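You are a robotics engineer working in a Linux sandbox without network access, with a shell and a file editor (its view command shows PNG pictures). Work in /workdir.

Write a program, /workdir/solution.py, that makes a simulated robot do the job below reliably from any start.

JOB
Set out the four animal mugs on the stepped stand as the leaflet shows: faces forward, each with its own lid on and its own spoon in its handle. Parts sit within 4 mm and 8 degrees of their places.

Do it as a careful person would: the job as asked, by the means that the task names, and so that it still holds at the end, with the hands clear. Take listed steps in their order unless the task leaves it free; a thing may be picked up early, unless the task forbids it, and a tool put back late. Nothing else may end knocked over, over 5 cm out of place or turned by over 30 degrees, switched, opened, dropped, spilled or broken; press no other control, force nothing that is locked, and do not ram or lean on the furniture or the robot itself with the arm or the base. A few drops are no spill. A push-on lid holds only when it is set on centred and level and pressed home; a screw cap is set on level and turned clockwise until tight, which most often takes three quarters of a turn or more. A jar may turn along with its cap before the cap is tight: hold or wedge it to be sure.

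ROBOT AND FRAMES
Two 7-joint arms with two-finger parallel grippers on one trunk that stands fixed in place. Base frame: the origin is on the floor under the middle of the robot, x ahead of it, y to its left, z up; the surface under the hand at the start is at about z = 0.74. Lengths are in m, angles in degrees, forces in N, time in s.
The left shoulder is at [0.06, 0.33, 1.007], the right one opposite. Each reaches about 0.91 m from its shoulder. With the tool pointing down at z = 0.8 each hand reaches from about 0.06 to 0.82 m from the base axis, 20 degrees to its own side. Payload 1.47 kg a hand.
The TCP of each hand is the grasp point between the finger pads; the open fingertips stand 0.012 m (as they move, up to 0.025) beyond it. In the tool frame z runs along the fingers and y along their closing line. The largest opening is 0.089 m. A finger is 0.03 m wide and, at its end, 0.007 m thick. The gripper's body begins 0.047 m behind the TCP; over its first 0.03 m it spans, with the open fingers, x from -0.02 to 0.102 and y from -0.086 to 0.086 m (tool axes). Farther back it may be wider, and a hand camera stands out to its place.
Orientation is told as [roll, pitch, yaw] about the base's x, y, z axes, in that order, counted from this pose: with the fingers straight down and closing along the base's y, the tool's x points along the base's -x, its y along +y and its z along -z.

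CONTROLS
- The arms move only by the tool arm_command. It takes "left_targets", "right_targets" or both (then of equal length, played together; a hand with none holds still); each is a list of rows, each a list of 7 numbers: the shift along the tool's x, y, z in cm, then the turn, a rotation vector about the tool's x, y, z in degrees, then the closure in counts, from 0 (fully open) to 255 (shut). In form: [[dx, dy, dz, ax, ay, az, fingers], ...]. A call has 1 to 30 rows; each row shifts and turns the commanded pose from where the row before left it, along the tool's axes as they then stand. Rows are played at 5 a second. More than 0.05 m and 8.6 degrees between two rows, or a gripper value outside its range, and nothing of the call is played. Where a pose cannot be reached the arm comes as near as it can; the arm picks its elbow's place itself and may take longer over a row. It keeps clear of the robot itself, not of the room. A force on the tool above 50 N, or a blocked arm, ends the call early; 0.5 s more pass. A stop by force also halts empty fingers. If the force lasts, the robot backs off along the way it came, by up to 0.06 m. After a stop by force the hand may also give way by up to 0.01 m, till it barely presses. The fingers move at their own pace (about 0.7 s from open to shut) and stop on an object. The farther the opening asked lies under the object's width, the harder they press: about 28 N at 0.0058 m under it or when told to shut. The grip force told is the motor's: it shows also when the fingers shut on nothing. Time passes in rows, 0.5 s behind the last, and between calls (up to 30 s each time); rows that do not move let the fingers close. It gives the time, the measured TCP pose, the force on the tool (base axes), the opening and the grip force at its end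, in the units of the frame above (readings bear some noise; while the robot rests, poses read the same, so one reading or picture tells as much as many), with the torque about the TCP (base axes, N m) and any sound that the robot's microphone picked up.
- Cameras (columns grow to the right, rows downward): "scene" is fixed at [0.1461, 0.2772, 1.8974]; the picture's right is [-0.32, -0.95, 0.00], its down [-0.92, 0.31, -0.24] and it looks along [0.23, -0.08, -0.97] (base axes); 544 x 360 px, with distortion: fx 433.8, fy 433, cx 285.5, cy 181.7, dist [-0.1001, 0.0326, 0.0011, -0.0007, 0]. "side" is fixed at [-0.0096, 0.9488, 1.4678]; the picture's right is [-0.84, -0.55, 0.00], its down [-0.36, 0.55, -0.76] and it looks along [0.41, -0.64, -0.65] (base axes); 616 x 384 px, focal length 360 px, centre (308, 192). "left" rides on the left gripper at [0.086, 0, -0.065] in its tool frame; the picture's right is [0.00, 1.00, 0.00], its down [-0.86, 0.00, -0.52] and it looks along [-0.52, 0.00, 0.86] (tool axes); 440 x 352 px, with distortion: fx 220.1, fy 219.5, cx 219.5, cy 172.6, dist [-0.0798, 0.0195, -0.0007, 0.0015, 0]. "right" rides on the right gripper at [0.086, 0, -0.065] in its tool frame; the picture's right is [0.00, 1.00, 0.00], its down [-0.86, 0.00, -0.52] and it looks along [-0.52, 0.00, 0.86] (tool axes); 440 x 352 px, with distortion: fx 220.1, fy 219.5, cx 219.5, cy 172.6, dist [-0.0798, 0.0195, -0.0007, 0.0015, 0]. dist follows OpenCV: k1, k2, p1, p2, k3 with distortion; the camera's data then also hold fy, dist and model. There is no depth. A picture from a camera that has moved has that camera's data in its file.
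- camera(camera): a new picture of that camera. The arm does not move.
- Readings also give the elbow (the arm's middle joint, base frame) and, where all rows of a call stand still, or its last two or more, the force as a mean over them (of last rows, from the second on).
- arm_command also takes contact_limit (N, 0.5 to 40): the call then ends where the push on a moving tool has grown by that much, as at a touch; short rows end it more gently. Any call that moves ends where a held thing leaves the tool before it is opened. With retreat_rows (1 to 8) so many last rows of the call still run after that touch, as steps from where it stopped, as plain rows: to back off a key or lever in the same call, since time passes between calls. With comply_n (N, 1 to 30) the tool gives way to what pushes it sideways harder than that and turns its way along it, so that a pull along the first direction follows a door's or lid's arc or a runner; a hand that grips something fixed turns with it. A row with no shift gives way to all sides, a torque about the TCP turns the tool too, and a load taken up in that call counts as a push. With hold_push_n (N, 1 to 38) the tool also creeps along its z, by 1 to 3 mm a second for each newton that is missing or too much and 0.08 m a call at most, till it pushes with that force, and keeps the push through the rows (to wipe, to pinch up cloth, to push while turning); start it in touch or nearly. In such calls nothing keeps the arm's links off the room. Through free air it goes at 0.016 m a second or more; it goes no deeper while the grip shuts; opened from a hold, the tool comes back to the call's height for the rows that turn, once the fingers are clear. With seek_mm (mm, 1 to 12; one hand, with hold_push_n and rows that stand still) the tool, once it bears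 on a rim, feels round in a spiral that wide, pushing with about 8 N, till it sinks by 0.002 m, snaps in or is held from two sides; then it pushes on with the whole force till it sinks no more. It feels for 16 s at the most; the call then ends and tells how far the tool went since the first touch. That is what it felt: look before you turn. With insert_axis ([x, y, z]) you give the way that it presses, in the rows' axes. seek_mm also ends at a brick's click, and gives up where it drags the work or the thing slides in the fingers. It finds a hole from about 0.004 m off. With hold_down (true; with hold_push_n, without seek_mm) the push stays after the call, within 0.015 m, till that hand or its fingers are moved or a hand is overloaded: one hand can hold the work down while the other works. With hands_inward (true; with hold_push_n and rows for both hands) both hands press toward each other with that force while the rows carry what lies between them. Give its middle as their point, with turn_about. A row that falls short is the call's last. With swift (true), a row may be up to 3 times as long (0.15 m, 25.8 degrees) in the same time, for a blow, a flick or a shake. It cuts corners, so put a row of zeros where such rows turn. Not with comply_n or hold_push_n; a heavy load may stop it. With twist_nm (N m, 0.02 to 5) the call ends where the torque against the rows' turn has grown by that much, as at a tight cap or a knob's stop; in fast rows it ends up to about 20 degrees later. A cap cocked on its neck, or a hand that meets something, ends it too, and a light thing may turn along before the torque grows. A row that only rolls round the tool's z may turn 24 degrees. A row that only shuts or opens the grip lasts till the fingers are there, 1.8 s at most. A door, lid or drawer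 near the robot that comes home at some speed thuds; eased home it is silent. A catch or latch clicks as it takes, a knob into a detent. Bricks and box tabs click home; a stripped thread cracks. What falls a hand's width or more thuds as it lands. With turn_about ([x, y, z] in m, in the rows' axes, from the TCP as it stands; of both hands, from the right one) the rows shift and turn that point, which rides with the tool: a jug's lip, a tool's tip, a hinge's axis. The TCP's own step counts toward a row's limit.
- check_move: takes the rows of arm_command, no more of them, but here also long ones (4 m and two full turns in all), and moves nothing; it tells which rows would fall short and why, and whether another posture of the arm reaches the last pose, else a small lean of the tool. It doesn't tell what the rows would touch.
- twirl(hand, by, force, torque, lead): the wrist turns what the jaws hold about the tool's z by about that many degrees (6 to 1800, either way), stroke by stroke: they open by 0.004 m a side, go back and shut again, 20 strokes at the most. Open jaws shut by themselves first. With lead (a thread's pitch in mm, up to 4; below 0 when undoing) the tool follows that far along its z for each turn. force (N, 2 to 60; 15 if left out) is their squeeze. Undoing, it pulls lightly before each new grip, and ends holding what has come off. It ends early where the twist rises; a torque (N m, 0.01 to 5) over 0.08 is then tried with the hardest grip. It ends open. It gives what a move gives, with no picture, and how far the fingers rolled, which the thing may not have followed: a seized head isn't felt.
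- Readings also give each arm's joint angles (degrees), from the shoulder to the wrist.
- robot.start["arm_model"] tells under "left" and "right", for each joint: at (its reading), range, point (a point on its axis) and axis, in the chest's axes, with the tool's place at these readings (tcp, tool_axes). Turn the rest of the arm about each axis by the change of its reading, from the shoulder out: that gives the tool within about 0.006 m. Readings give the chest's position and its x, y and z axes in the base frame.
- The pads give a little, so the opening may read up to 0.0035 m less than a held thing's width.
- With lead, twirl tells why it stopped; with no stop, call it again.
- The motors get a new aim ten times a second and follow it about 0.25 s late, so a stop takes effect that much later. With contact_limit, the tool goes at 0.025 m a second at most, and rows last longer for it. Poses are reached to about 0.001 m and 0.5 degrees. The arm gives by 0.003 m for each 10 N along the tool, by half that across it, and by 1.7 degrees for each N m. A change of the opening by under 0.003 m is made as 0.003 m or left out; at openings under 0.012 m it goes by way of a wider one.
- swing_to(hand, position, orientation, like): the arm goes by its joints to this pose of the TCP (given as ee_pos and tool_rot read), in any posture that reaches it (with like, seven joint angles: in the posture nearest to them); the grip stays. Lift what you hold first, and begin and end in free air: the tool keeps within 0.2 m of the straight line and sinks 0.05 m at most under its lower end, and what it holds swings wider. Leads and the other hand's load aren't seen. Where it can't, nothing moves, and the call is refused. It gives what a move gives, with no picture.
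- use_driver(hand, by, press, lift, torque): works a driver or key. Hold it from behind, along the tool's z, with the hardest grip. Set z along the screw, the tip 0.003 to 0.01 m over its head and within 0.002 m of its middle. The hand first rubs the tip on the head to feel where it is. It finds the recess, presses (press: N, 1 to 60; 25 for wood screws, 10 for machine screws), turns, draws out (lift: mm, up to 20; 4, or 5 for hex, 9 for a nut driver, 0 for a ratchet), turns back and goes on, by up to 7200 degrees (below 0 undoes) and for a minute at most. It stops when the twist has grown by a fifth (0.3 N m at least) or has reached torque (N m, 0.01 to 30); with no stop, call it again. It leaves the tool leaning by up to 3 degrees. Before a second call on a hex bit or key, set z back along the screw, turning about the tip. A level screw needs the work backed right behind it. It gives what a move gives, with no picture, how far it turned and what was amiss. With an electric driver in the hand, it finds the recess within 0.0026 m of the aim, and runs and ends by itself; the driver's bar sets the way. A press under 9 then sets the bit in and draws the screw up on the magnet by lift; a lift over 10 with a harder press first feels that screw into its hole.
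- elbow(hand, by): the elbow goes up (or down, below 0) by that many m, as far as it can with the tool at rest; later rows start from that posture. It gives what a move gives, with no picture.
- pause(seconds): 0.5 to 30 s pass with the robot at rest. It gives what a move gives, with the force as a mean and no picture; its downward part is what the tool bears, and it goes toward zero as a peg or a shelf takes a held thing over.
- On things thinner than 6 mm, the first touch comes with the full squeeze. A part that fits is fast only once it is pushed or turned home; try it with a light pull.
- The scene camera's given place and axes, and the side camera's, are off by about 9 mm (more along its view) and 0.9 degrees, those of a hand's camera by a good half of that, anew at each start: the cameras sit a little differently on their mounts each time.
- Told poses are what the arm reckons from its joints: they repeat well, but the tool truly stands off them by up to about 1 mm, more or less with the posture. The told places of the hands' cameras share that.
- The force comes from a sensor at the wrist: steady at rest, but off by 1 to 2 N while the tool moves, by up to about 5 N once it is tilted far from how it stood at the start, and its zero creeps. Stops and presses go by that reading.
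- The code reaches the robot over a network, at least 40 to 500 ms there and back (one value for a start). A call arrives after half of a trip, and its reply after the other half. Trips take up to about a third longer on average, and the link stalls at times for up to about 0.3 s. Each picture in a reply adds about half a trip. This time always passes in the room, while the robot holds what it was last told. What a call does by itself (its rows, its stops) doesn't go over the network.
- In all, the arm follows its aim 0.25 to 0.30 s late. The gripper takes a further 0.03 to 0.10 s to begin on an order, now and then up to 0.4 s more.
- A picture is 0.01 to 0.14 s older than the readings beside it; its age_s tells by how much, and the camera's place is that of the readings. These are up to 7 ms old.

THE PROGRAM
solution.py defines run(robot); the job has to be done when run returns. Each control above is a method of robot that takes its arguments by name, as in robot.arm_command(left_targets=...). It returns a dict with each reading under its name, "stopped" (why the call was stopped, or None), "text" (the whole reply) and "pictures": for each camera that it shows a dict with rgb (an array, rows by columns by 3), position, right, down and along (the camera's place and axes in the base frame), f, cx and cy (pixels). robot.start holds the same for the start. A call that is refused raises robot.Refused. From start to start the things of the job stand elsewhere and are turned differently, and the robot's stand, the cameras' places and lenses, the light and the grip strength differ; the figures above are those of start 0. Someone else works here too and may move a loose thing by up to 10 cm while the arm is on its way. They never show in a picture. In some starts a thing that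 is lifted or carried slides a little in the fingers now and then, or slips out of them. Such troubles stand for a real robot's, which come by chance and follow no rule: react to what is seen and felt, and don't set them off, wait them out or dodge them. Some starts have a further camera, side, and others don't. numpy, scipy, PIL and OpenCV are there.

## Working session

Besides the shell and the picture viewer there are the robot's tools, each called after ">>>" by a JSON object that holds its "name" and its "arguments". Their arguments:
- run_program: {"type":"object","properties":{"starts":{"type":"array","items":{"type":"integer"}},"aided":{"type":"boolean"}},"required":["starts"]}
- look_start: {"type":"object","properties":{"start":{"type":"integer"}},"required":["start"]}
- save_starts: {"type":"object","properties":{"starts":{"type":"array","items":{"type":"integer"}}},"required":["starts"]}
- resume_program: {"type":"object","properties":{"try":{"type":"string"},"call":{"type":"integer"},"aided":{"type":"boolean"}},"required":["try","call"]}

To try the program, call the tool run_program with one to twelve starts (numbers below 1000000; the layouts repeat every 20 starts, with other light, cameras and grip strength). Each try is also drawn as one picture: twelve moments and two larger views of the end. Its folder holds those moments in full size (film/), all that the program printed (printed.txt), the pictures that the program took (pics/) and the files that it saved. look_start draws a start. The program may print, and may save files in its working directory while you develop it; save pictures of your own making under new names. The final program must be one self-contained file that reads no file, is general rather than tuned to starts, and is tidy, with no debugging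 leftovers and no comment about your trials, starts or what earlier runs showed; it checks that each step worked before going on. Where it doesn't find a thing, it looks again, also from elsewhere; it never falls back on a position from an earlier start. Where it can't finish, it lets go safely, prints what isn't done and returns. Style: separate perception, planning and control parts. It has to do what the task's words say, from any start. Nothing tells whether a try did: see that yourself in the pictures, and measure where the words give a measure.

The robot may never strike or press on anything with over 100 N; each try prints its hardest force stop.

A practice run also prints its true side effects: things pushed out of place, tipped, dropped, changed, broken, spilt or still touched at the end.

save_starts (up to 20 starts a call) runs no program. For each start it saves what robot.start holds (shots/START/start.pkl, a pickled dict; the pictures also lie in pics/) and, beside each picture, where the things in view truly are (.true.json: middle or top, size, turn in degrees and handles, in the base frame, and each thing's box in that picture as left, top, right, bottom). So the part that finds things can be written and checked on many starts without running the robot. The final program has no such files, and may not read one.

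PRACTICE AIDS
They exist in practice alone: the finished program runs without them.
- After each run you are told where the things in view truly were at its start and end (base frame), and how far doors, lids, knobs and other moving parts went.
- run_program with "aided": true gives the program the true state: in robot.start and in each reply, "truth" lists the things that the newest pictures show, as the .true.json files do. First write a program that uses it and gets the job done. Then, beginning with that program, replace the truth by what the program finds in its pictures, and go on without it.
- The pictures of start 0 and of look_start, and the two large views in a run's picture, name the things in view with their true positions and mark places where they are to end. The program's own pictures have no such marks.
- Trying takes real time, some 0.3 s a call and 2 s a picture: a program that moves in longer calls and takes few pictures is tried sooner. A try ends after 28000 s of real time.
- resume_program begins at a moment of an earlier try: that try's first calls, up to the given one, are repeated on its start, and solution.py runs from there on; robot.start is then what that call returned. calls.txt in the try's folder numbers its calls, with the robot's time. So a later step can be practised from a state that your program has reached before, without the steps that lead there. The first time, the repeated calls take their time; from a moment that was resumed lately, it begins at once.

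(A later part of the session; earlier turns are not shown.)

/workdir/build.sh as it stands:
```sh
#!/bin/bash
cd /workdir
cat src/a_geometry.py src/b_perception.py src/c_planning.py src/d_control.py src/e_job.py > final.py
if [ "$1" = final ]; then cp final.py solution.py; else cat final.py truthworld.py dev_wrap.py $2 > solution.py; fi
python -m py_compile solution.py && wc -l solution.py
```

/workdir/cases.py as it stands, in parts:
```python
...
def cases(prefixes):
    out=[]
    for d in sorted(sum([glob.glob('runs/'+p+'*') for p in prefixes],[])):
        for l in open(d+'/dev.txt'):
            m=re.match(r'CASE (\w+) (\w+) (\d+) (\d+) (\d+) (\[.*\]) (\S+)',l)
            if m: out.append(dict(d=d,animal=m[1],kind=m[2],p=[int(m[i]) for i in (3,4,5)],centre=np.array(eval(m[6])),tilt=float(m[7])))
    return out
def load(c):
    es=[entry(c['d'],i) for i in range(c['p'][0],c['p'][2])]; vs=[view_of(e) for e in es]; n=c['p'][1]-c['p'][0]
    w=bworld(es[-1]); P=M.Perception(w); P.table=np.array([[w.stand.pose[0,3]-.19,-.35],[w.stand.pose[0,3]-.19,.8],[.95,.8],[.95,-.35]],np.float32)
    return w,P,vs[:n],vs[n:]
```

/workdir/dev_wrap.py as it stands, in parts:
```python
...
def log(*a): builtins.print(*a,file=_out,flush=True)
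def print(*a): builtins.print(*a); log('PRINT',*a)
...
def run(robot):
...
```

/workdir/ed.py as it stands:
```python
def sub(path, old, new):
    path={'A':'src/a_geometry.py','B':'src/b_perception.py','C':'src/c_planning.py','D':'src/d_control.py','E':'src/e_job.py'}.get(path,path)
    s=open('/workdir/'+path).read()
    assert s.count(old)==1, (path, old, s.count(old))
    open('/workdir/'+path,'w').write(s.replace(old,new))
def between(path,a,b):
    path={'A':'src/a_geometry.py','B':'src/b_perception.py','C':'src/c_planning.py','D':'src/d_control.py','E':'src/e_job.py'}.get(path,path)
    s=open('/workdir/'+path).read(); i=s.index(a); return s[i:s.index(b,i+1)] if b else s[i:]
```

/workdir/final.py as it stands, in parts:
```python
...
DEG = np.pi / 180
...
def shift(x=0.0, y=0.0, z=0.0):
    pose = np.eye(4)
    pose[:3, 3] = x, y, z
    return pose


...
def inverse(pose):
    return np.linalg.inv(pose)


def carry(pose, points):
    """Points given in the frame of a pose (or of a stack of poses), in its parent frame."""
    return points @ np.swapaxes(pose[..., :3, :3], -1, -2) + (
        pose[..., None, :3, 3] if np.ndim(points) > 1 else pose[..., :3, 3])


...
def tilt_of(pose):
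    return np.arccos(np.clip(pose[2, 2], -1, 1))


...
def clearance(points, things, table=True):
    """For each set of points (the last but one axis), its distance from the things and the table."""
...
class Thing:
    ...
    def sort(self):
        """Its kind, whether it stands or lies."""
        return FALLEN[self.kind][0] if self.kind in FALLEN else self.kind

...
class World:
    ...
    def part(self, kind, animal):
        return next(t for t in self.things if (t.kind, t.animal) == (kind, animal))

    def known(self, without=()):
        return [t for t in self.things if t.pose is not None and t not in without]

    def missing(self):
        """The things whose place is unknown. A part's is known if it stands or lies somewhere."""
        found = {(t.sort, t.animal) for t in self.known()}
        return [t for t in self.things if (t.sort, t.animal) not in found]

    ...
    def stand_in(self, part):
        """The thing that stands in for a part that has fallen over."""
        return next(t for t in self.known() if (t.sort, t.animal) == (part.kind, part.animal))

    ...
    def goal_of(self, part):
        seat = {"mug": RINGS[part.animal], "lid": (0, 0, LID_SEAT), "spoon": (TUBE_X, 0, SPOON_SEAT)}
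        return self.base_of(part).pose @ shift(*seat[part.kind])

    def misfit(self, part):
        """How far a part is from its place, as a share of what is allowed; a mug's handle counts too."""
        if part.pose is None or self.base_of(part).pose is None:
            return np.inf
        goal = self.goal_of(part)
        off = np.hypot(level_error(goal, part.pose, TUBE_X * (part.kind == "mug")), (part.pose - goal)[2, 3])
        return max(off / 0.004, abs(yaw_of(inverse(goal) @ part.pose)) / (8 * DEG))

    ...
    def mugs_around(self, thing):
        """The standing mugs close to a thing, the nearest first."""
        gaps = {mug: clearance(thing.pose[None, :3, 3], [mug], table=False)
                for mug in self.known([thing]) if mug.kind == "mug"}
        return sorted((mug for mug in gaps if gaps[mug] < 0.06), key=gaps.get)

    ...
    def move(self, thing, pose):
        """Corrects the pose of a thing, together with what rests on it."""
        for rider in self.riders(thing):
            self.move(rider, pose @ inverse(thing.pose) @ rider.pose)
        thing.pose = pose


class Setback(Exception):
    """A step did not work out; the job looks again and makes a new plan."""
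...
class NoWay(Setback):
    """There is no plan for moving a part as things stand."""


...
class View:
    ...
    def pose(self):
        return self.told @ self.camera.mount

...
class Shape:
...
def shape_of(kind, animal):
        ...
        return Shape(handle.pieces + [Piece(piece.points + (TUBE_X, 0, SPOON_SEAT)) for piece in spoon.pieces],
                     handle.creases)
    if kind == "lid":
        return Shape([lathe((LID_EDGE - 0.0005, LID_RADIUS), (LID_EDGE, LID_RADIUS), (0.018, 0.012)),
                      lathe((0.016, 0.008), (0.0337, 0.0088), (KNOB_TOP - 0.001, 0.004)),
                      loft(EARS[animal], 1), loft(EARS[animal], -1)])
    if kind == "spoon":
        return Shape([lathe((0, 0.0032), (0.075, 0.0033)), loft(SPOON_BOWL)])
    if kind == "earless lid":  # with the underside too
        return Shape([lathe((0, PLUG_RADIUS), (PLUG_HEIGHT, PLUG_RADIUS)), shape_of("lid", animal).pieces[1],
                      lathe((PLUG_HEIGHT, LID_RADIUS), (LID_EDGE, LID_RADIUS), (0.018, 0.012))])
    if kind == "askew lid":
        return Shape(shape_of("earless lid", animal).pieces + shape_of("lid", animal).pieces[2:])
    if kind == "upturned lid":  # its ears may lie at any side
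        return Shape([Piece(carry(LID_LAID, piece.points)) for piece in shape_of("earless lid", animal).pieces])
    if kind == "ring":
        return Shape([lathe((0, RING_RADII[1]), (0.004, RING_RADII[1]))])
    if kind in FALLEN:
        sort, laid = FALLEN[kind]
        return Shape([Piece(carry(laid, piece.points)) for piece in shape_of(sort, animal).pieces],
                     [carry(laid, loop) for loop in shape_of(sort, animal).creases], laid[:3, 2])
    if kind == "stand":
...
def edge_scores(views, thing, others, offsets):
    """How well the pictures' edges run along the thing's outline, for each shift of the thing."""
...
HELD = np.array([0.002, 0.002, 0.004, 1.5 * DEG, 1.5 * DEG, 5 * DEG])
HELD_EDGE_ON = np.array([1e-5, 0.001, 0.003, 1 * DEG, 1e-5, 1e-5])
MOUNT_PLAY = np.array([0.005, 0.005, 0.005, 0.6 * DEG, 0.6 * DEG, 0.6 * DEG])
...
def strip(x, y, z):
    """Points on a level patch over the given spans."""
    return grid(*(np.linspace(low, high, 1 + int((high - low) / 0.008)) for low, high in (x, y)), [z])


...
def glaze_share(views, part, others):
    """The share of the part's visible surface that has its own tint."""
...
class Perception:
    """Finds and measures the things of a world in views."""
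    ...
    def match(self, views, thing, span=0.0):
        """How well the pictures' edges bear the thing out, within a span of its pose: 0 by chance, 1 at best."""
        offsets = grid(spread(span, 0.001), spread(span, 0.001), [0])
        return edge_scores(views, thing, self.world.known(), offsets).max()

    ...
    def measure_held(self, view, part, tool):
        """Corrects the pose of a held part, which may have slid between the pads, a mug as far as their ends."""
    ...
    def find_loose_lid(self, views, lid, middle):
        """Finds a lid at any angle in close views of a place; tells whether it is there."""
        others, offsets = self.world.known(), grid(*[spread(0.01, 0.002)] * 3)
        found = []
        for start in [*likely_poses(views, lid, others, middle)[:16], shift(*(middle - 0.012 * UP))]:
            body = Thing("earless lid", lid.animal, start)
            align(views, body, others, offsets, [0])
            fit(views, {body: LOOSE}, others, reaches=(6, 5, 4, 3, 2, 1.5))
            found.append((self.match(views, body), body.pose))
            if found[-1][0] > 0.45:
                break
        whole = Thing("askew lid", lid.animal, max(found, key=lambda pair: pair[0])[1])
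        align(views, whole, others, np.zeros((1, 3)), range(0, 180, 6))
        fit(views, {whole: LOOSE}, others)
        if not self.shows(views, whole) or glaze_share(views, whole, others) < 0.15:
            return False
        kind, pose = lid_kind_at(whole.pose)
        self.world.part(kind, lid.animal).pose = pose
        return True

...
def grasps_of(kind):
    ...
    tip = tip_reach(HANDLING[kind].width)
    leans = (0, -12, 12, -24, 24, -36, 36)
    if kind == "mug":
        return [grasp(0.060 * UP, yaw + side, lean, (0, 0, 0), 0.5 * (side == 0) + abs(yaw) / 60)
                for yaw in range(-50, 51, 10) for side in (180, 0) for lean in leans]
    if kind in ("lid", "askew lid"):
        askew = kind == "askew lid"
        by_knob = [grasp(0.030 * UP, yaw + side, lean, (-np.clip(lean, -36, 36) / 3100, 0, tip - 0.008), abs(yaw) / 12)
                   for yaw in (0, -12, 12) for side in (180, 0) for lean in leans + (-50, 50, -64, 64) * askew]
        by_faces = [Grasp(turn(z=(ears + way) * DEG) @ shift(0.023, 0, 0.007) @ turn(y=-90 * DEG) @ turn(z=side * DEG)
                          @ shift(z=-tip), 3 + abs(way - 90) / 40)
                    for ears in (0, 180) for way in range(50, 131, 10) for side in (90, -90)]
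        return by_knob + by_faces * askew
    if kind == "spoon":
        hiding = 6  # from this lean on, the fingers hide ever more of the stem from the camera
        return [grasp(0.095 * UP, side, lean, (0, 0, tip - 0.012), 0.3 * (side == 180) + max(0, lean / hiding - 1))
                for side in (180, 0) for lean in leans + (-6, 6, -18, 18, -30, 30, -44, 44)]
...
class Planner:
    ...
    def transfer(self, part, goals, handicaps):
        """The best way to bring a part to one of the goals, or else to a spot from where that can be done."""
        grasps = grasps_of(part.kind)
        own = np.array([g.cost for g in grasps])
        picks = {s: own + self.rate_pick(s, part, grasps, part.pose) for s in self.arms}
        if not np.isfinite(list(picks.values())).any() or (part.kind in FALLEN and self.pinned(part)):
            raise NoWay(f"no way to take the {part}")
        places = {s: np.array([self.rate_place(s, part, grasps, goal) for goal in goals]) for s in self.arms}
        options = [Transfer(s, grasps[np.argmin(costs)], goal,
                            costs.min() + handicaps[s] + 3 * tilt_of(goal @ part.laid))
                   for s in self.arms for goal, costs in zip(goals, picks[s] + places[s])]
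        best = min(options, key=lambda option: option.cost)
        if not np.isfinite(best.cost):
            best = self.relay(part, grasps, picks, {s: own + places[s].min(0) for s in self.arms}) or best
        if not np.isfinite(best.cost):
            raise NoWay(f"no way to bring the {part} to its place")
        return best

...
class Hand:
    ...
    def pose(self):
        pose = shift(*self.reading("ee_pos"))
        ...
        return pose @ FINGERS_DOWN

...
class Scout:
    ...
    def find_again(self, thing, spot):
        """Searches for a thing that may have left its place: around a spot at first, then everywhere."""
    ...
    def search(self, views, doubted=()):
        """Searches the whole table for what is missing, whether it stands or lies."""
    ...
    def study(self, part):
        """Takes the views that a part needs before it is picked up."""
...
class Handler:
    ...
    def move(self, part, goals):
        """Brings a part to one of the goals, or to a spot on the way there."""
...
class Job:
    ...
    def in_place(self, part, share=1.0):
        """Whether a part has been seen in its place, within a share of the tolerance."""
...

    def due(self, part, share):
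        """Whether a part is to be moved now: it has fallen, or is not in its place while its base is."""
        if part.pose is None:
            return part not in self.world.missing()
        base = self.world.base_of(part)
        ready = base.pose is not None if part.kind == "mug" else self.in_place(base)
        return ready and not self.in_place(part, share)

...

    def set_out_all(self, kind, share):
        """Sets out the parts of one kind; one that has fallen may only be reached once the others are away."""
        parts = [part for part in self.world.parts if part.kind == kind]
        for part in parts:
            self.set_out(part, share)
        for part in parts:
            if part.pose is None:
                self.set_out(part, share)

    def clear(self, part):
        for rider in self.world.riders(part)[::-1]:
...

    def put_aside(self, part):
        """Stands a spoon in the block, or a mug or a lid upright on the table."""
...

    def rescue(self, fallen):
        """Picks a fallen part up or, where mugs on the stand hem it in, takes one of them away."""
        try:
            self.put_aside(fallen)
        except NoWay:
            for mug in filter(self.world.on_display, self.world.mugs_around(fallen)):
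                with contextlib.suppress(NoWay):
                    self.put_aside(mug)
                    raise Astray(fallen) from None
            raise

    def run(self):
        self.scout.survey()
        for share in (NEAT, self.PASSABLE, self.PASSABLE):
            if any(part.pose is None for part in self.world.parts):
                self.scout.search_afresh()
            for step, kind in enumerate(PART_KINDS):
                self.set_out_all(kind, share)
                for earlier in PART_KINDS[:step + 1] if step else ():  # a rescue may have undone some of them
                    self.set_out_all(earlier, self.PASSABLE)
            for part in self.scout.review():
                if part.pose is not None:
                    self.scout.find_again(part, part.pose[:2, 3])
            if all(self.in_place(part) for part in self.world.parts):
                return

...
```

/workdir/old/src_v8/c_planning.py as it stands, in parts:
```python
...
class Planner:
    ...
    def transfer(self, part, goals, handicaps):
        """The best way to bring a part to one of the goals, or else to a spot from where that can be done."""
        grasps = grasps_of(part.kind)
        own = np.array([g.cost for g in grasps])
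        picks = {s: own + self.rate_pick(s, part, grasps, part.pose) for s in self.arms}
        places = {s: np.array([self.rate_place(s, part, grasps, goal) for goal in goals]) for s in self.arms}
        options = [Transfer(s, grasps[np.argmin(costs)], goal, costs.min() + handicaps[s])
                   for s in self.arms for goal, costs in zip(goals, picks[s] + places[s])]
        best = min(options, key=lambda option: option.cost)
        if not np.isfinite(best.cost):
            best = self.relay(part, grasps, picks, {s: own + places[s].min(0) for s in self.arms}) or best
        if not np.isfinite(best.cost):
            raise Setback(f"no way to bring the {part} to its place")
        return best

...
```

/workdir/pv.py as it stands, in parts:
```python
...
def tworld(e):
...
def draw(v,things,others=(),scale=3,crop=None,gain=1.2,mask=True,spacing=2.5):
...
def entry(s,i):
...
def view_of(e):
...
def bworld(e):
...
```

View /workdir/v/x.png

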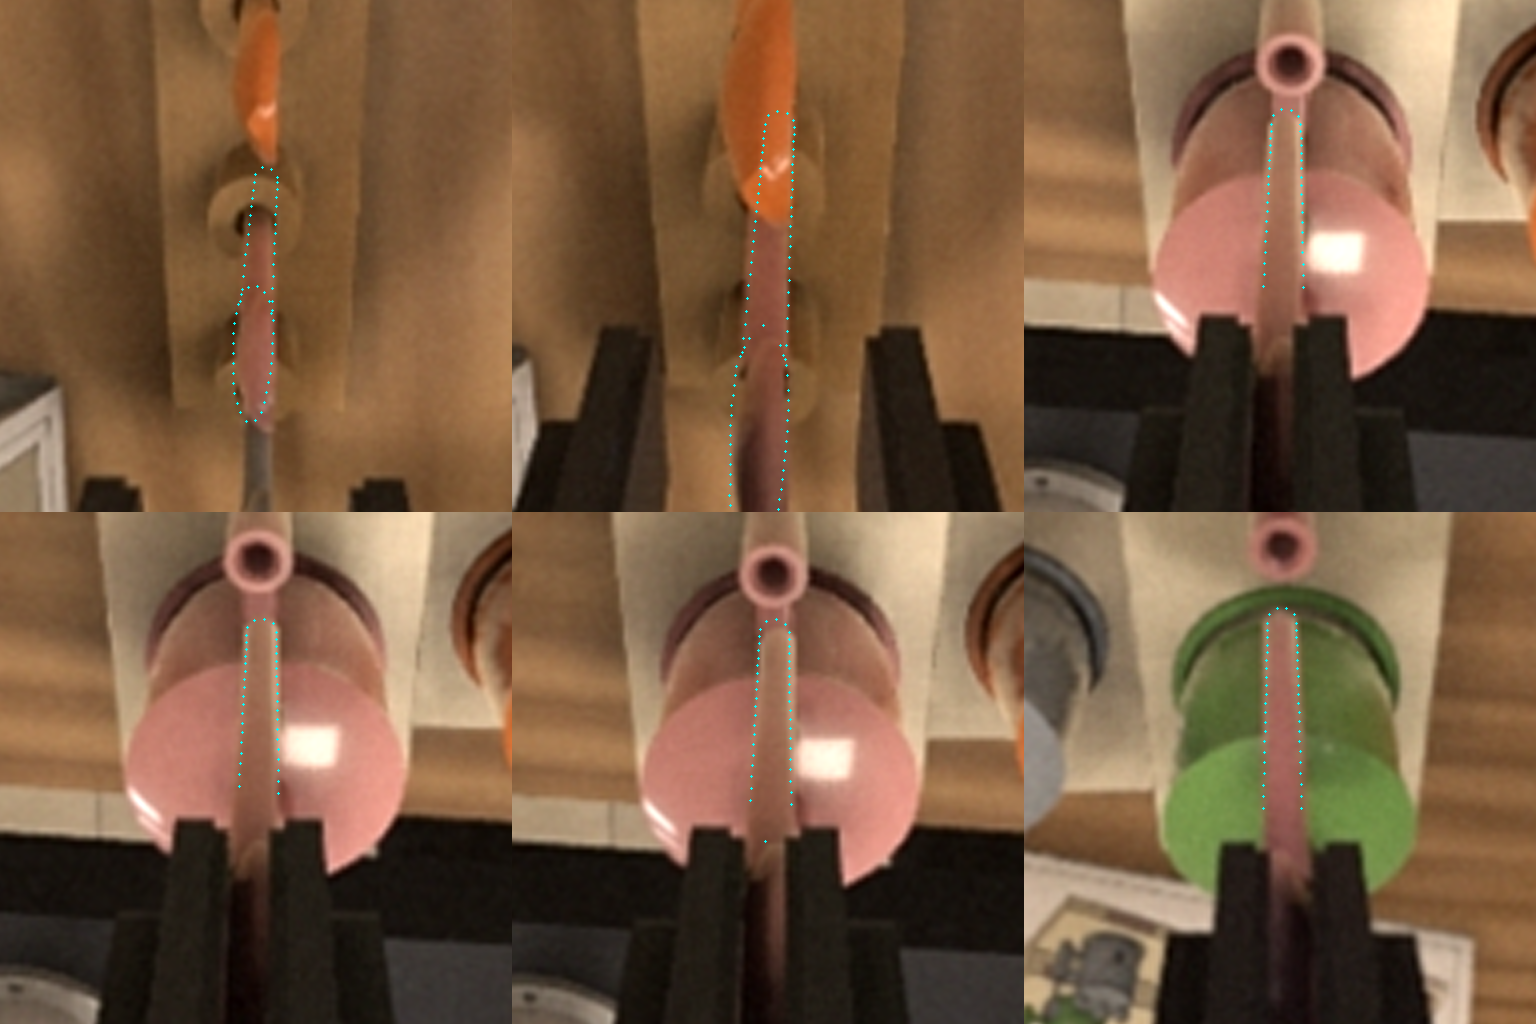

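```bash
cd /workdir && cat > t_x.py <<'E'
import glob,re,numpy as np
def nums(l,key):
    m=re.search(key+r'\[([^\]]*)\]',l); return np.array(m.group(1).split(),float) if m else None
rows=[]
for d in sorted(glob.glob('runs/0[234]*/dev.txt')):
    if int(d[5:8])<22: continue
    L=open(d).read().split('\n'); k=0
    for i,l in enumerate(L):
        if re.match(r'\w+ spoon (left|right) grasp',l): k=0; seq=[]
        if re.search(r'held \w+ spoon',l) and 'lying' not in l:
            try: e=nums(l,'err'); dd=nums(l,' d'); g=nums(l,'togoal')
            except: continue
            if e is None or g is None or len(g)<3: continue
            rows.append((d[5:-8],l.split()[3],k,float(re.search(r' m(-?[\d.]+)',l).group(1)),dd[2],e[0],e[1],e[2],g[0],g[1],g[2])); k+=1
A=np.array([r[2:] for r in rows]); an=np.array([r[1] for r in rows])
print(len(A))
for k in (0,1,2,3):
  m=A[:,0]==k; print('k',k,m.sum(),'dz',np.percentile(A[m,2],[0,1,5,50,95,99,100]),'ez',np.percentile(A[m,5],[0,1,5,50,95,99,100]),'ex',np.percentile(A[m,3],[0,1,5,50,95,99,100]))
m=A[:,0]==0
for a in set(an): print(a,np.percentile(A[m&(an==a),5],[0,5,50,95,100]),'unfitted',np.percentile((A[:,5]-A[:,2])[m&(an==a)],[0,5,50,95,100]))
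m=(A[:,0]==1)&(np.hypot(A[:,6],A[:,7])<10); print('touch z',np.sort(A[m,8]).round().astype(int))
for r in rows:
    if r[2]==0 and abs(r[7]-r[4])>4: print(r)
E
python t_x.py
```

```text
702
k 0 329 dz [-5.    -2.372 -0.96   1.     2.5    3.444  4.5  ] ez [-6.9   -2.944 -1.3    1.1    2.5    3.172  3.7  ] ex [-2.6   -1.8   -1.26   0.     1.3    1.672  2.8  ]
k 1 329 dz [-2.3  -1.3  -0.66  0.    1.06  2.    2.5 ] ez [-6.8 -2.8 -1.5  0.9  2.8  3.3  3.6] ex [-2.2   -1.872 -1.26  -0.1    1.32   1.972  2.8  ]
k 2 10 dz [-0.7   -0.7   -0.7    0.05   1.685  1.937  2.   ] ez [-7.4   -6.932 -5.06  -0.2    2.47   2.974  3.1  ] ex [-0.9   -0.819 -0.495  0.7    1.52   1.664  1.7  ]
k 3 7 dz [-2.7   -2.538 -1.89   0.     0.81   0.882  0.9  ] ez [-6.7   -6.43  -5.35  -0.9    0.69   0.858  0.9  ] ex [-0.2   -0.194 -0.17   0.5    1.1    1.1    1.1  ]
frog [-3.5  -0.88  1.    2.38  2.8 ] unfitted [-3.2  -1.1   0.1   0.68  1.  ]
fox [-2.6   -0.92   1.1    2.515  2.8  ] unfitted [-3.4   -2.035  0.1    0.5    0.9  ]
koala [-2.2 -0.4  1.3  2.5  2.8] unfitted [-2.6 -1.1  0.1  0.7  1.4]
bunny [-6.9  -2.77  0.8   3.09  3.7 ] unfitted [-3.   -1.29  0.1   0.8   1.  ]
touch z [-8 -4 -3 -3 -3 -3 -3 -2 -2 -2 -2 -2 -2 -2 -2 -2 -2 -2 -2 -2 -2 -1 -1 -1
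 -1 -1 -1 -1 -1 -1 -1 -1 -1 -1 -1 -1 -1  0  0  0  0  0  0  0  0  0  0  0
  0  0  0  0  0  0  0  0  0  0  0  0  0  0  0  0  0  0  0  0  0  0  0  0
  0  0  0  0  0  0  0  0  0  0  0  0  0  0  0  0  0  0  0  0  0  0  0  0
  0  0  0  0  0  0  0  0  0  0  0  0  0  0  0  0  0  0  0  0  0  0  0  0
  0  0  0  0  0  0  0  1  1  1  1  1  1  1  1  1  1  1  1  1  1  1  1  1
  1  1  1  1  1  1  1  1  1  1  1  1  1  1  1  1  1  1  1  1  1  1  1  1
  1  1  1  1  1  1  1  1  1  1  1  1  1  1  1  1  1  1  1  1  1  1  1  1
  1  1  1  1  1  1  1  1  1  1  1  1  1  1  1  1  1  1  1  1  1  1  1  1
  1  2  2  2  2  2  2  2  2  2  2  2  2  2  2  2  2  2  2  2  2  2  2  2
  2  2  2  2  2  2  2  2  2  2  2  2  2  2  2  2  2  2  2  2  2  2  2  2
  2  2  2  2  2  2  2  2  2  2  2  2  2  2  2  2  2  2  2  2  2  2  2  2
  2  2  2  2  2  2  2  2  2  2  2  2  3  3  3  3  3  3  3  3  3  3  3  3
  3  3  4  4 11 41 42 44 44 48]
```

```bash
cd /workdir && cat > t_x.py <<'E'
import glob,re,numpy as np
W=[];N=[]
for d in sorted(glob.glob('runs/0[234]*/dev.txt')):
    if int(d[5:8])<24: continue
    s=open(d).read()
    for l in s.split('\n'):
        if l.startswith('TRUE') and 'All parts are' in s:
            for t in l[5:].split(' | '):
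                e=np.array(re.search(r'\[([^\]]*)\]',t).group(1).split(),float)
                W.append((np.linalg.norm(e[:3]),abs(e[3]),t.split()[1],d[5:-8]))
        m=re.search(r'nudge (\w+) mug d\[([^\]]*)\] misfit([\d.]+) err\[([^\]]*)\]',l)
        if m: N.append(np.r_[np.array(m.group(2).split(),float),float(m.group(3)),np.array(m.group(4).split(),float)])
for k in ('mug','lid','spoon'):
    a=np.array([w[:2] for w in W if w[2]==k]); print(k,len(a),np.percentile(a[:,0],[50,90,99,100]),np.percentile(a[:,1],[50,90,99,100]))
print(sorted(W)[::-1][:8])
N=np.array(N); print(len(N),'dx',np.percentile(N[:,0],[0,1,5,50,95,99,100]),'misfit',np.percentile(N[:,3],[50,90,95,99,100]))
E
python t_x.py
```

```text
mug 200 [0.85440037 1.80277564 2.47483466 3.4       ] [0.   1.   2.01 3.  ]
lid 200 [0.78102497 1.50596726 1.80299617 1.83847763] [0. 1. 2. 2.]
spoon 200 [0.64031242 1.11803399 1.64021315 1.64924225] [  0.     1.   179.01 180.  ]
[(np.float64(3.4), np.float64(1.0), 'mug', '040_start413'), (np.float64(2.570992026436488), np.float64(2.0), 'mug', '027_start344'), (np.float64(2.473863375370596), np.float64(1.0), 'mug', '028_start370'), (np.float64(2.473863375370596), np.float64(0.0), 'mug', '028_start359'), (np.float64(2.420743687382041), np.float64(3.0), 'mug', '027_start343'), (np.float64(2.3194827009486403), np.float64(1.0), 'mug', '029_start376'), (np.float64(2.280350850198276), np.float64(3.0), 'mug', '028_start368'), (np.float64(2.2627416997969525), np.float64(1.0), 'mug', '024_start339')]
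222 dx [-2.4   -1.958 -1.2   -0.3    0.7    1.237  2.4  ] misfit [0.33   0.54   0.6685 0.8632 1.39  ]
```

```bash
cd /workdir && export OMP_NUM_THREADS=1 OPENBLAS_NUM_THREADS=1 && grep -E "n758|n226|n60[0-9]|n61[0-9]" runs/040_start403/dev.txt | cut -c1-180 | head -30; cat t_loose.py cases.py; cat > t_x.py <<'E'
from pv import *
ims=[]
for i in (168,169,170,171,49,50,51,136):
    e=entry('runs/040_start403',i); v=view_of(e); 
    w=bworld(entry('runs/040_start403',172 if i>160 else 52 if i<100 else 136))
    t=w.part('askew lid','frog')
    im=draw(v,[t],scale=3,crop=(t.pose[:3,3],64),mask=False,gain=1.4)
    ims.append(im)
cv2.imwrite('v/x.png',np.vstack([np.hstack(ims[:4]),np.hstack(ims[4:])]))
E
python t_x.py
```

```text
  n226 p51 NOVIEW frog_lid:find_again/find_loose
  n226 p51 shows frog askew lid ok m0.42 g0.72 dc[-3.9 -0.   1.9] tilt42/58
  n226 p51 FIND_LOOSE frog lid at[ 188. -376.  760.] frog askew lid dc[-3.9 -0.   1.9] tilt42/58
  n226 p51 FIND_AGAIN frog lid OTHER WAY UP
  SETBACK move n226 p51: no way to take the frog askew lid
  SETBACK move n226 p51: no way to take the frog askew lid
  SETBACK move n226 p51: no way to take the frog askew lid
  SETBACK move n226 p51: no way to take the frog askew lid
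  SETBACK move n226 p51: no way to take the frog askew lid
  n601 p133 NOVIEW search/find_loose
  n601 p133 shows frog askew lid ok m0.34 g0.71 dc[ 5.2 -3.7  8.6] tilt54/58
  n601 p133 FIND_LOOSE frog lid at[ 188. -376.  768.] frog askew lid dc[ 5.2 -3.7  8.6] tilt54/58
  n605 p134 measure frog askew lid ok m0.61 d[ 3.4  3.1 19. ] dc[3.3 1.3 5.9] tilt58/58
  SETBACK move n605 p134: the frog askew lid has turned
  n608 p135 measure frog askew lid ok m0.56 d[0.  0.3 2.1] dc[3.2 1.3 5.5] tilt58/58
  n611 p136 measure frog askew lid ok m0.59 d[-0.9  4.6  3.2] dc[0.8 0.  1.7] tilt58/58
  SETBACK move n613 p136: the fingers did not come around the frog askew lid
  SETBACK move n613 p136: no way to take the frog askew lid
  SETBACK move n613 p136: no way to take the frog askew lid
  SETBACK move n613 p136: no way to take the frog askew lid
  SETBACK move n613 p136: no way to take the frog askew lid
  SETBACK move n613 p136: no way to take the frog askew lid
  SETBACK move n613 p136: no way to take the frog askew lid
  SETBACK move n613 p136: no way to take the frog askew lid
  SETBACK move n613 p136: no way to take the frog askew lid
  SETBACK move n613 p136: no way to take the frog askew lid
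  SETBACK move n613 p136: no way to take the frog askew lid
  SETBACK move n613 p136: no way to take the frog askew lid
  SETBACK move n613 p136: no way to take the frog askew lid
  SETBACK move n613 p136: no way to take the frog askew lid
from cases import *
for i,c in enumerate(cases(sys.argv[1:])):
    w,P,far,near=load(c); part=w.part('lid',c['animal']); t0=time.time(); s=''
    hp=P.hiding_places(far,part); ds=[int(1000*np.linalg.norm(b-c['centre'])) for b in hp]; t1=time.time()
    ok=P.find_loose_lid(near,part,hp[next((j for j,d in enumerate(ds) if d<55),0)]); 
    if ok:
        lid=w.stand_in(part); T=lid.pose@(M.FALLEN[lid.kind][1] if lid.kind in M.FALLEN else np.eye(4))
        s+=f" {lid.kind} m{P.match(near,lid):.2f} d{1000*np.linalg.norm(M.carry(T,np.array([0,0,.022 if c['animal']=='bunny' else .018]))-c['centre']):.0f} t{M.tilt_of(T)/M.DEG:.0f}/{c['tilt']:.0f}"
    print(i,c['animal'],ds[:1] if ds[0]<55 else ds,s,f"{time.time()-t1:.0f}s",end='; ')
from pv import *
import re
def cases(prefixes):
    out=[]
    for d in sorted(sum([glob.glob('runs/'+p+'*') for p in prefixes],[])):
        for l in open(d+'/dev.txt'):
            m=re.match(r'CASE (\w+) (\w+) (\d+) (\d+) (\d+) (\[.*\]) (\S+)',l)
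            if m: out.append(dict(d=d,animal=m[1],kind=m[2],p=[int(m[i]) for i in (3,4,5)],centre=np.array(eval(m[6])),tilt=float(m[7])))
    return out
def load(c):
    es=[entry(c['d'],i) for i in range(c['p'][0],c['p'][2])]; vs=[view_of(e) for e in es]; n=c['p'][1]-c['p'][0]
    w=bworld(es[-1]); P=M.Perception(w); P.table=np.array([[w.stand.pose[0,3]-.19,-.35],[w.stand.pose[0,3]-.19,.8],[.95,.8],[.95,-.35]],np.float32)
    return w,P,vs[:n],vs[n:]
```

View /workdir/v/x.png

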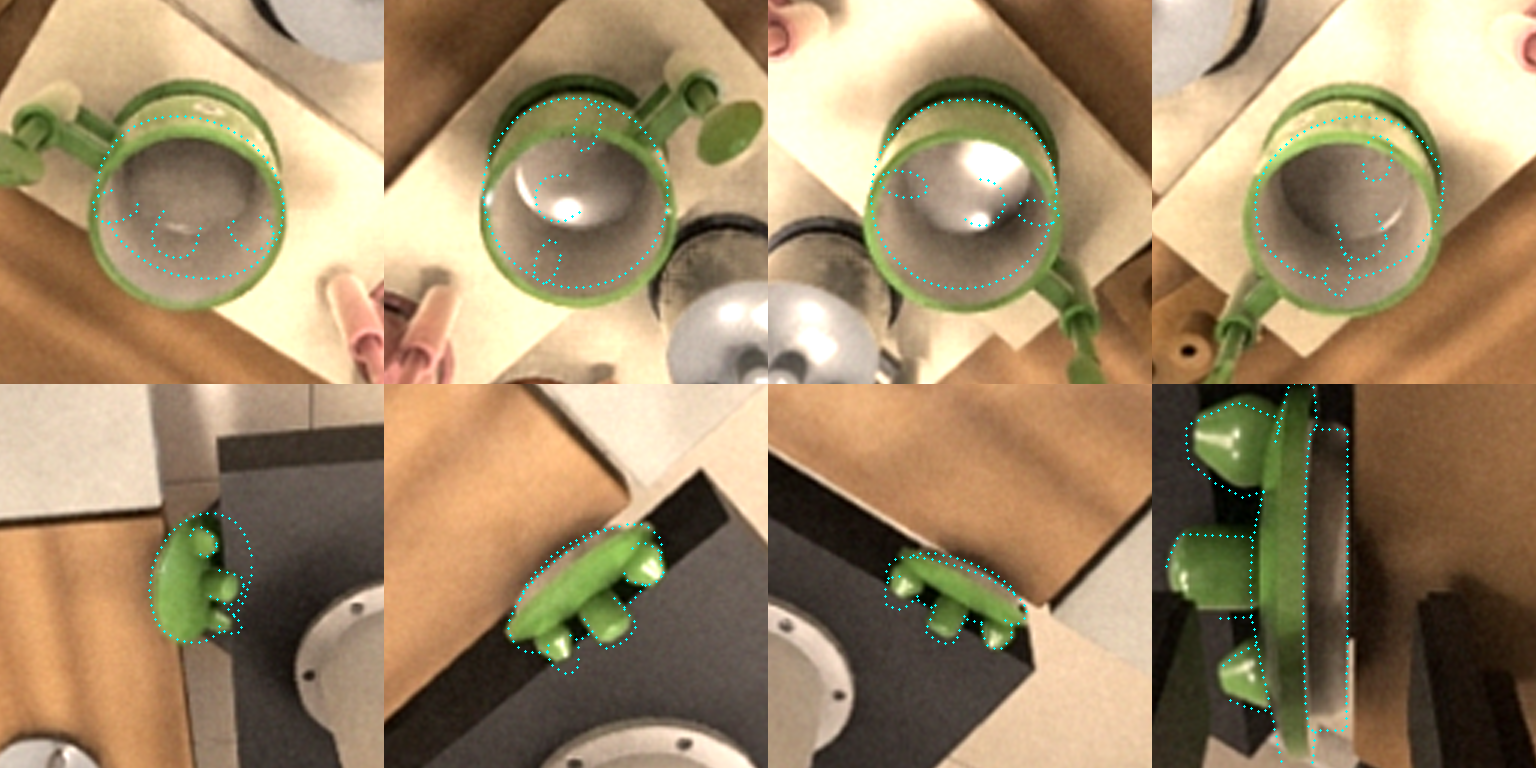

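```bash
cd /workdir && export OMP_NUM_THREADS=1 OPENBLAS_NUM_THREADS=1 && cat > t_fp.py <<'E'
from cases import *
so=M.shape_of
def shape_of(kind,animal):
    if kind=='crown': return M.Shape(so('lid',animal).pieces[1:])
    return so(kind,animal)
M.shape_of=shape_of
last={}
sh=M.Perception.shows
def shows(s,views,t): last['t']=t; return sh(s,views,t)
M.Perception.shows=shows
def report(tag,P,w,near,part,place):
    ok=P.find_loose_lid(near,part,place); t=last['t']
    for x in w.known():
        if x.sort=='lid' and x.animal==part.animal: x.pose=None
    others=w.known(); cr=M.Thing('crown',t.animal,t.pose); body=M.Thing('earless lid',t.animal,t.pose@M.shift(z=0))
    plate=M.Thing('ring',pose=t.pose@M.shift(z=.006))
    mc=M.edge_scores(near,cr,others+[plate],np.zeros((1,3)))[0]
    print(tag,part.animal,int(ok),f"m{P.match(near,t,.003):.2f} g{M.glaze_share(near,t,others):.2f} crown{mc:.2f} t{M.tilt_of(t.pose)/M.DEG:.0f} in{1000*M.clearance(M.carry(t.pose,np.array([[0,0,.009]])),others,table=False):.0f}",flush=True)
half=int(sys.argv[1])
for i,c in enumerate(cases(['039'])):
    if i%2!=half: continue
    w,P,far,near=load(c); part=w.part('lid',c['animal'])
    report(f'T{i}',P,w,near,part,c['centre']+[.004,-.004,.003])
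    tw=tworld(entry(c['d'],c['p'][2]-1))
    for a in M.ANIMALS:
        mug=w.part('mug',a); lid=w.part('lid',a)
        if mug.pose is not None and 0.05<np.linalg.norm(mug.pose[:2,3]-c['centre'][:2])<0.13 and np.linalg.norm(tw.part('lid',a).pose[:2,3]-mug.pose[:2,3])>0.15:
            keep=lid.pose; lid.pose=None
            report(f'   F{i}',P,w,near,lid,mug.pose[:3,3]+(0,0,.084)); lid.pose=keep
E
(python t_fp.py 0 > o1.txt 2>&1 &  python t_fp.py 1 > o2.txt 2>&1; wait); cat o1.txt o2.txt | sort | awk '{printf "%-62s", $0; if (NR%2==0) print ""}'
```

```text
   F12 fox 0 m0.24 g0.10 crown0.01 t10 in-6                      F13 bunny 1 m0.34 g0.59 crown0.00 t57 in46                 
   F15 fox 0 m0.28 g0.10 crown0.00 t17 in-6                      F15 koala 0 m0.39 g0.02 crown0.24 t10 in8                  
   F18 koala 0 m0.23 g0.62 crown0.02 t5 in3                      F2 bunny 0 m0.39 g0.03 crown0.00 t76 in28                  
   F2 koala 0 m0.23 g0.71 crown0.01 t10 in-4                     F21 bunny 0 m0.14 g0.27 crown-0.01 t6 in-7                 
   F21 fox 0 m0.17 g0.08 crown-0.02 t43 in12                     F21 koala 0 m0.14 g0.67 crown-0.01 t12 in-8                
   F3 koala 0 m0.24 g0.73 crown0.01 t7 in0                       F8 frog 0 m0.28 g0.21 crown0.03 t10 in2                    
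   F9 frog 0 m0.23 g0.22 crown0.03 t5 in-0                    T0 bunny 1 m0.58 g0.95 crown0.31 t21 in22                     
T1 koala 1 m0.53 g0.92 crown0.34 t59 in4                      T10 frog 1 m0.45 g0.94 crown0.26 t0 in9                       
T11 bunny 1 m0.64 g0.96 crown0.32 t0 in34                     T12 koala 1 m0.46 g0.77 crown0.41 t73 in20                    
T13 fox 1 m0.79 g0.23 crown0.00 t167 in28                     T14 frog 1 m0.47 g0.93 crown0.33 t16 in8                      
T15 bunny 1 m0.64 g0.26 crown0.16 t136 in24                   T16 koala 1 m0.59 g0.93 crown0.26 t0 in43                     
T17 fox 1 m0.64 g0.79 crown0.41 t0 in60                       T18 frog 1 m0.43 g0.95 crown0.24 t0 in10                      
T19 koala 1 m0.48 g0.96 crown0.28 t9 in9                      T2 fox 1 m0.55 g0.38 crown0.42 t83 in13                       
T20 fox 1 m0.53 g0.43 crown0.43 t81 in14                      T21 frog 1 m0.59 g0.34 crown0.29 t125 in25                    
T22 bunny 1 m0.53 g0.85 crown0.48 t55 in10                    T23 koala 1 m0.75 g0.66 crown0.37 t142 in43                   
T24 fox 1 m0.63 g0.73 crown0.42 t1 in60                       T3 frog 1 m0.45 g0.95 crown0.26 t0 in9                        
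T4 bunny 1 m0.64 g0.95 crown0.30 t0 in46                      T5 koala 1 m0.51 g0.94 crown0.26 t7 in12                      
T6 fox 1 m0.54 g0.73 crown0.46 t53 in25                       T7 frog 1 m0.57 g0.94 crown0.30 t0 in60                       
T8 koala 1 m0.46 g0.98 crown0.28 t10 in8                      T9 fox 1 m0.55 g0.53 crown0.38 t67 in22                       
```

```bash
cd /workdir && python - <<'E'
from ed import *
sub('B','''    if kind == "askew lid":
        return Shape(shape_of("earless lid", animal).pieces + shape_of("lid", animal).pieces[2:])
''','''    if kind == "crown":  # a lid's knob and ears
        return Shape(shape_of("lid", animal).pieces[1:])
    if kind == "askew lid":
        return Shape(shape_of("earless lid", animal).pieces + shape_of("lid", animal).pieces[2:])
''')
sub('B','''        if not self.shows(views, whole) or glaze_share(views, whole, others) < 0.15:
            return False
''','''        crown = Thing("crown", lid.animal, whole.pose)  # this tells a lid from the rim of a mug
        if self.match(views, whole) + self.match(views, crown) < 0.52 or glaze_share(views, whole, others) < 0.15:
            return False
''')
sub('B',"HELD_EDGE_ON = np.array([1e-5, 0.001, 0.003, 1 * DEG, 1e-5, 1e-5])","HELD_EDGE_ON = np.array([1e-5, 0.001, 1e-5, 1 * DEG, 1e-5, 1e-5])")
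sub('A','''    """There is no plan for moving a part as things stand."""''','''    """A part cannot be taken as things stand."""''')
sub('A','''        """The thing that stands in for a part that has fallen over."""''','''        """A part itself or, if it has fallen over, the thing that stands in for it."""''')
sub('C','''raise NoWay(f"no way to bring the {part} to its place")''','''raise Setback(f"no way to bring the {part} to its place")''')
sub('C',"for yaw in (0, -12, 12) for side in (180, 0) for lean in leans + (-50, 50, -64, 64) * askew]",
        "for yaw in (0, -12, 12, -28, 28) for side in (180, 0)\n                   for lean in leans + (-50, 50, -64, 64) * askew]")
sub('E',between('E','            try:\n                if part.pose is None:\n                    self.rescue','    def set_out_all'),'''            try:
                self.advance(part, share)
            except Astray as astray:
                self.scout.find_again(astray.thing, astray.spot)
            except Setback as setback:
                self.troubles[part] = setback

    def advance(self, part, share):
        """Brings a part to its place or, if it has fallen or is hemmed in, to where that can be done next."""
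        if part.pose is not None:
            with contextlib.suppress(NoWay):
                self.clear(part)
                self.scout.study(part)
                if not self.in_place(part, share):
                    self.handler.move(part, [self.world.goal_of(part)])
                return
        self.rescue(part)

''')
sub('E',between('E','    def rescue(','    def run(self)'),'''    def rescue(self, part):
        """Puts a part aside; the mugs on the stand that hem it in are taken away first, one by one."""
        while part not in self.world.missing():
            thing = self.world.stand_in(part)
            with contextlib.suppress(NoWay):
                self.put_aside(thing)
                return
            self.make_room(thing)
            self.scout.find_again(thing, thing.pose[:2, 3])

    def make_room(self, thing):
        for mug in filter(self.world.on_display, self.world.mugs_around(thing)):
            with contextlib.suppress(NoWay):
                self.put_aside(mug)
                return
        raise NoWay(f"no way to take the {thing}")

''')
E
cat > t_x.py <<'E'
from pv import *
import re
A=[]
for d in sorted(glob.glob('runs/02[789]*')+glob.glob('runs/040*'))[int(sys.argv[1])::2]:
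    if not os.path.exists(d+'/log.pkl'): continue
    for l in open(d+'/dev.txt'):
        m=re.search(r'p(\d+) held (\w+) spoon m\S+ d\[.*togoal\[([^\]]*)\]',l)
        if not m or not 60<float(m[3].split()[2])<100: continue
        e=entry(d,int(m[1])); v=view_of(e); w=bworld(e); sp=w.part('spoon',m[2]); P=M.Perception(w); p0=sp.pose; r=[]
        for z in (0.003,1e-5):
            M.HELD_EDGE_ON[2]=z; sp.pose=p0; P.measure_held(v,sp,v.tool); r+=[*(1000*(M.inverse(p0)@sp.pose)[1:3,3]),P.match([v],sp)]
        A.append(r)
A=np.array(A); print(len(A),'dy diff',np.percentile(A[:,3]-A[:,0],[0,5,50,95,100]),'match',np.percentile(A[:,2],[0,5,50]),np.percentile(A[:,5],[0,5,50]))
E
export OMP_NUM_THREADS=1 OPENBLAS_NUM_THREADS=1; (python t_x.py 0 & python t_x.py 1; wait)
```

```text
83 dy diff [-1.39 -0.14 -0.    0.11  1.45] match [0.29 0.37 0.48] [0.29 0.36 0.47]
87 dy diff [-1.49 -0.18 -0.02  0.22  0.38] match [0.35 0.38 0.49] [0.34 0.37 0.48]
```

```bash
cd /workdir && python - <<'E'
s=open('t_x.py').read()
s=s.replace("        A.append(r)\n","""        A.append(r)
        if abs(r[3]-r[0])>0.6: print(d,m[1],m[2],np.round(r,2),l[l.index('err'):].strip())
""")
open('t_x.py','w').write(s)
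E
export OMP_NUM_THREADS=1 OPENBLAS_NUM_THREADS=1; (python t_x.py 0 & python t_x.py 1; wait)
```

```text
runs/027_start351 74 frog [-1.66  1.51  0.57 -0.21 -0.    0.6 ] err[ 0.6 -0.1  1.6 -0.5]
runs/027_start356 69 frog [-0.43  1.57  0.43 -1.82  0.01  0.45] err[ 0.8 -0.3  0.5  0.3]
runs/029_start375 84 koala [-0.77  2.23  0.41 -1.84  0.    0.44] err[ 0.4  0.5  2.3 -0.2]
runs/029_start379 84 koala [-0.89  1.73  0.49 -1.67  0.    0.49] err[-2.1  0.4  1.8  0.7]
83 dy diff [-1.39 -0.14 -0.    0.11  1.45] match [0.29 0.37 0.48] [0.29 0.36 0.47]
runs/027_start352 79 frog [ 0.2   0.57  0.44 -1.2   0.01  0.46] err[ 0.6  1.3  0.8 -0.1]
runs/040_start402 94 frog [-0.94  3.05  0.61 -2.43  0.03  0.61] err[ 0.9 -0.3  2.8 -0.3]
87 dy diff [-1.49 -0.18 -0.02  0.22  0.38] match [0.35 0.38 0.49] [0.34 0.37 0.48]
```

```bash
cd /workdir && grep -l "left the tool" runs/*/dev.txt | while read f; do grep -q "SLIP\|DROP" $f || grep -H "left the tool" $f | cut -c1-130; done; ./build.sh dev dev_slip.py; awk 'length>120' final.py
```

```text
runs/011_start113/dev.txt:STOP 66 frog_mug_at stopped in row 5 (left hand): the held thing left the tool; the commanded pose is no
runs/011_start113/dev.txt:SETBACK the left hand was stopped: stopped in row 5 (left hand): the held thing left the tool; the comma
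runs/013_start205/dev.txt:  STOP 117 koala_mug:move/lift stopped in row 5 (left hand): the held thing left the tool; the commanded
runs/013_start211/dev.txt:  STOP 293 fox_lid:move/lift stopped in row 5 (left hand): the held thing left the tool; the commanded p
runs/019_start302/dev.txt:  STOP 245 koala_lid:move/set_down stopped in row 3 (left hand): the held thing left the tool; the comma
runs/019_start309/dev.txt:  STOP 178 frog_lid:move/lift stopped in row 5 (left hand): the held thing left the tool; the commanded 
runs/022_start316/dev.txt:  STOP 81 frog_mug:move/set_down stopped in row 2 (left hand): the held thing left the tool; the command
runs/023_start325/dev.txt:  STOP 307 fox_lid:move/set_down stopped in row 3 (left hand): the held thing left the tool; the command
runs/023_start333/dev.txt:  STOP 146 fox_mug:move/set_down stopped in row 4 (left hand): the held thing left the tool; the command
runs/024_start336/dev.txt:  STOP 81 frog_mug:move/set_down stopped in row 2 (left hand): the held thing left the tool; the command
runs/024_start338/dev.txt:  STOP 142 koala_mug:move/set_down stopped in row 3 (left hand): the held thing left the tool; the comma
runs/024_start341/dev.txt:  STOP 259 koala_lid:move/lift stopped in row 4 (right hand): the held thing left the tool; the commande
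runs/024_start342/dev.txt:  STOP 82 frog_mug:move/set_down stopped (left hand): the held thing left the tool; the commanded pose i
runs/024_start353/dev.txt:  STOP 127 koala_mug:move/lift stopped in row 5 (left hand): the held thing left the tool; the commanded
runs/025_start342/dev.txt:  STOP 214 bunny_mug:move/lift stopped in row 6 (left hand): the held thing left the tool; the commanded
runs/025_start342/dev.txt:  STOP 421 fox_mug:move/set_down stopped (left hand): the held thing left the tool; the commanded pose i
runs/027_start352/dev.txt:  STOP 121 koala_mug:move/lift stopped in row 5 (left hand): the held thing left the tool; the commanded
runs/027_start352/dev.txt:  STOP 302 fox_lid:move/lift stopped in row 5 (left hand): the held thing left the tool; the commanded p
runs/028_start359/dev.txt:  STOP 123 koala_mug:move/set_down stopped (left hand): the held thing left the tool; the commanded pose
runs/029_start344/dev.txt:  STOP 240 koala_lid:move/lift stopped in row 4 (left hand): the held thing left the tool; the commanded
runs/029_start365/dev.txt:  STOP 104 bunny_mug:move/set_down stopped (left hand): the held thing left the tool; the commanded pose
runs/029_start365/dev.txt:  STOP 143 bunny_mug:move/lift stopped in row 5 (left hand): the held thing left the tool; the commanded
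runs/029_start376/dev.txt:  STOP 82 frog_mug:move/set_down stopped (left hand): the held thing left the tool; the commanded pose i
runs/029_start380/dev.txt:  STOP 119 bunny_mug:move/lift stopped in row 5 (left hand): the held thing left the tool; the commanded
runs/036_start394/dev.txt:  STOP 80 frog_mug:move/lift stopped in row 5 (left hand): the held thing left the tool; the commanded p
runs/036_start394/dev.txt:  STOP 275 frog_lid:move/lift stopped in row 5 (left hand): the held thing left the tool; the commanded 
runs/039_start401/dev.txt:  STOP 83 frog_mug:move/set_down stopped (left hand): the held thing left the tool; the commanded pose i
runs/039_start401/dev.txt:  STOP 127 bunny_mug:move/set_down stopped (left hand): the held thing left the tool; the commanded pose
runs/039_start401/dev.txt:  STOP 227 frog_lid:move/set_down stopped (left hand): the held thing left the tool; the commanded pose 
2471 solution.py
```

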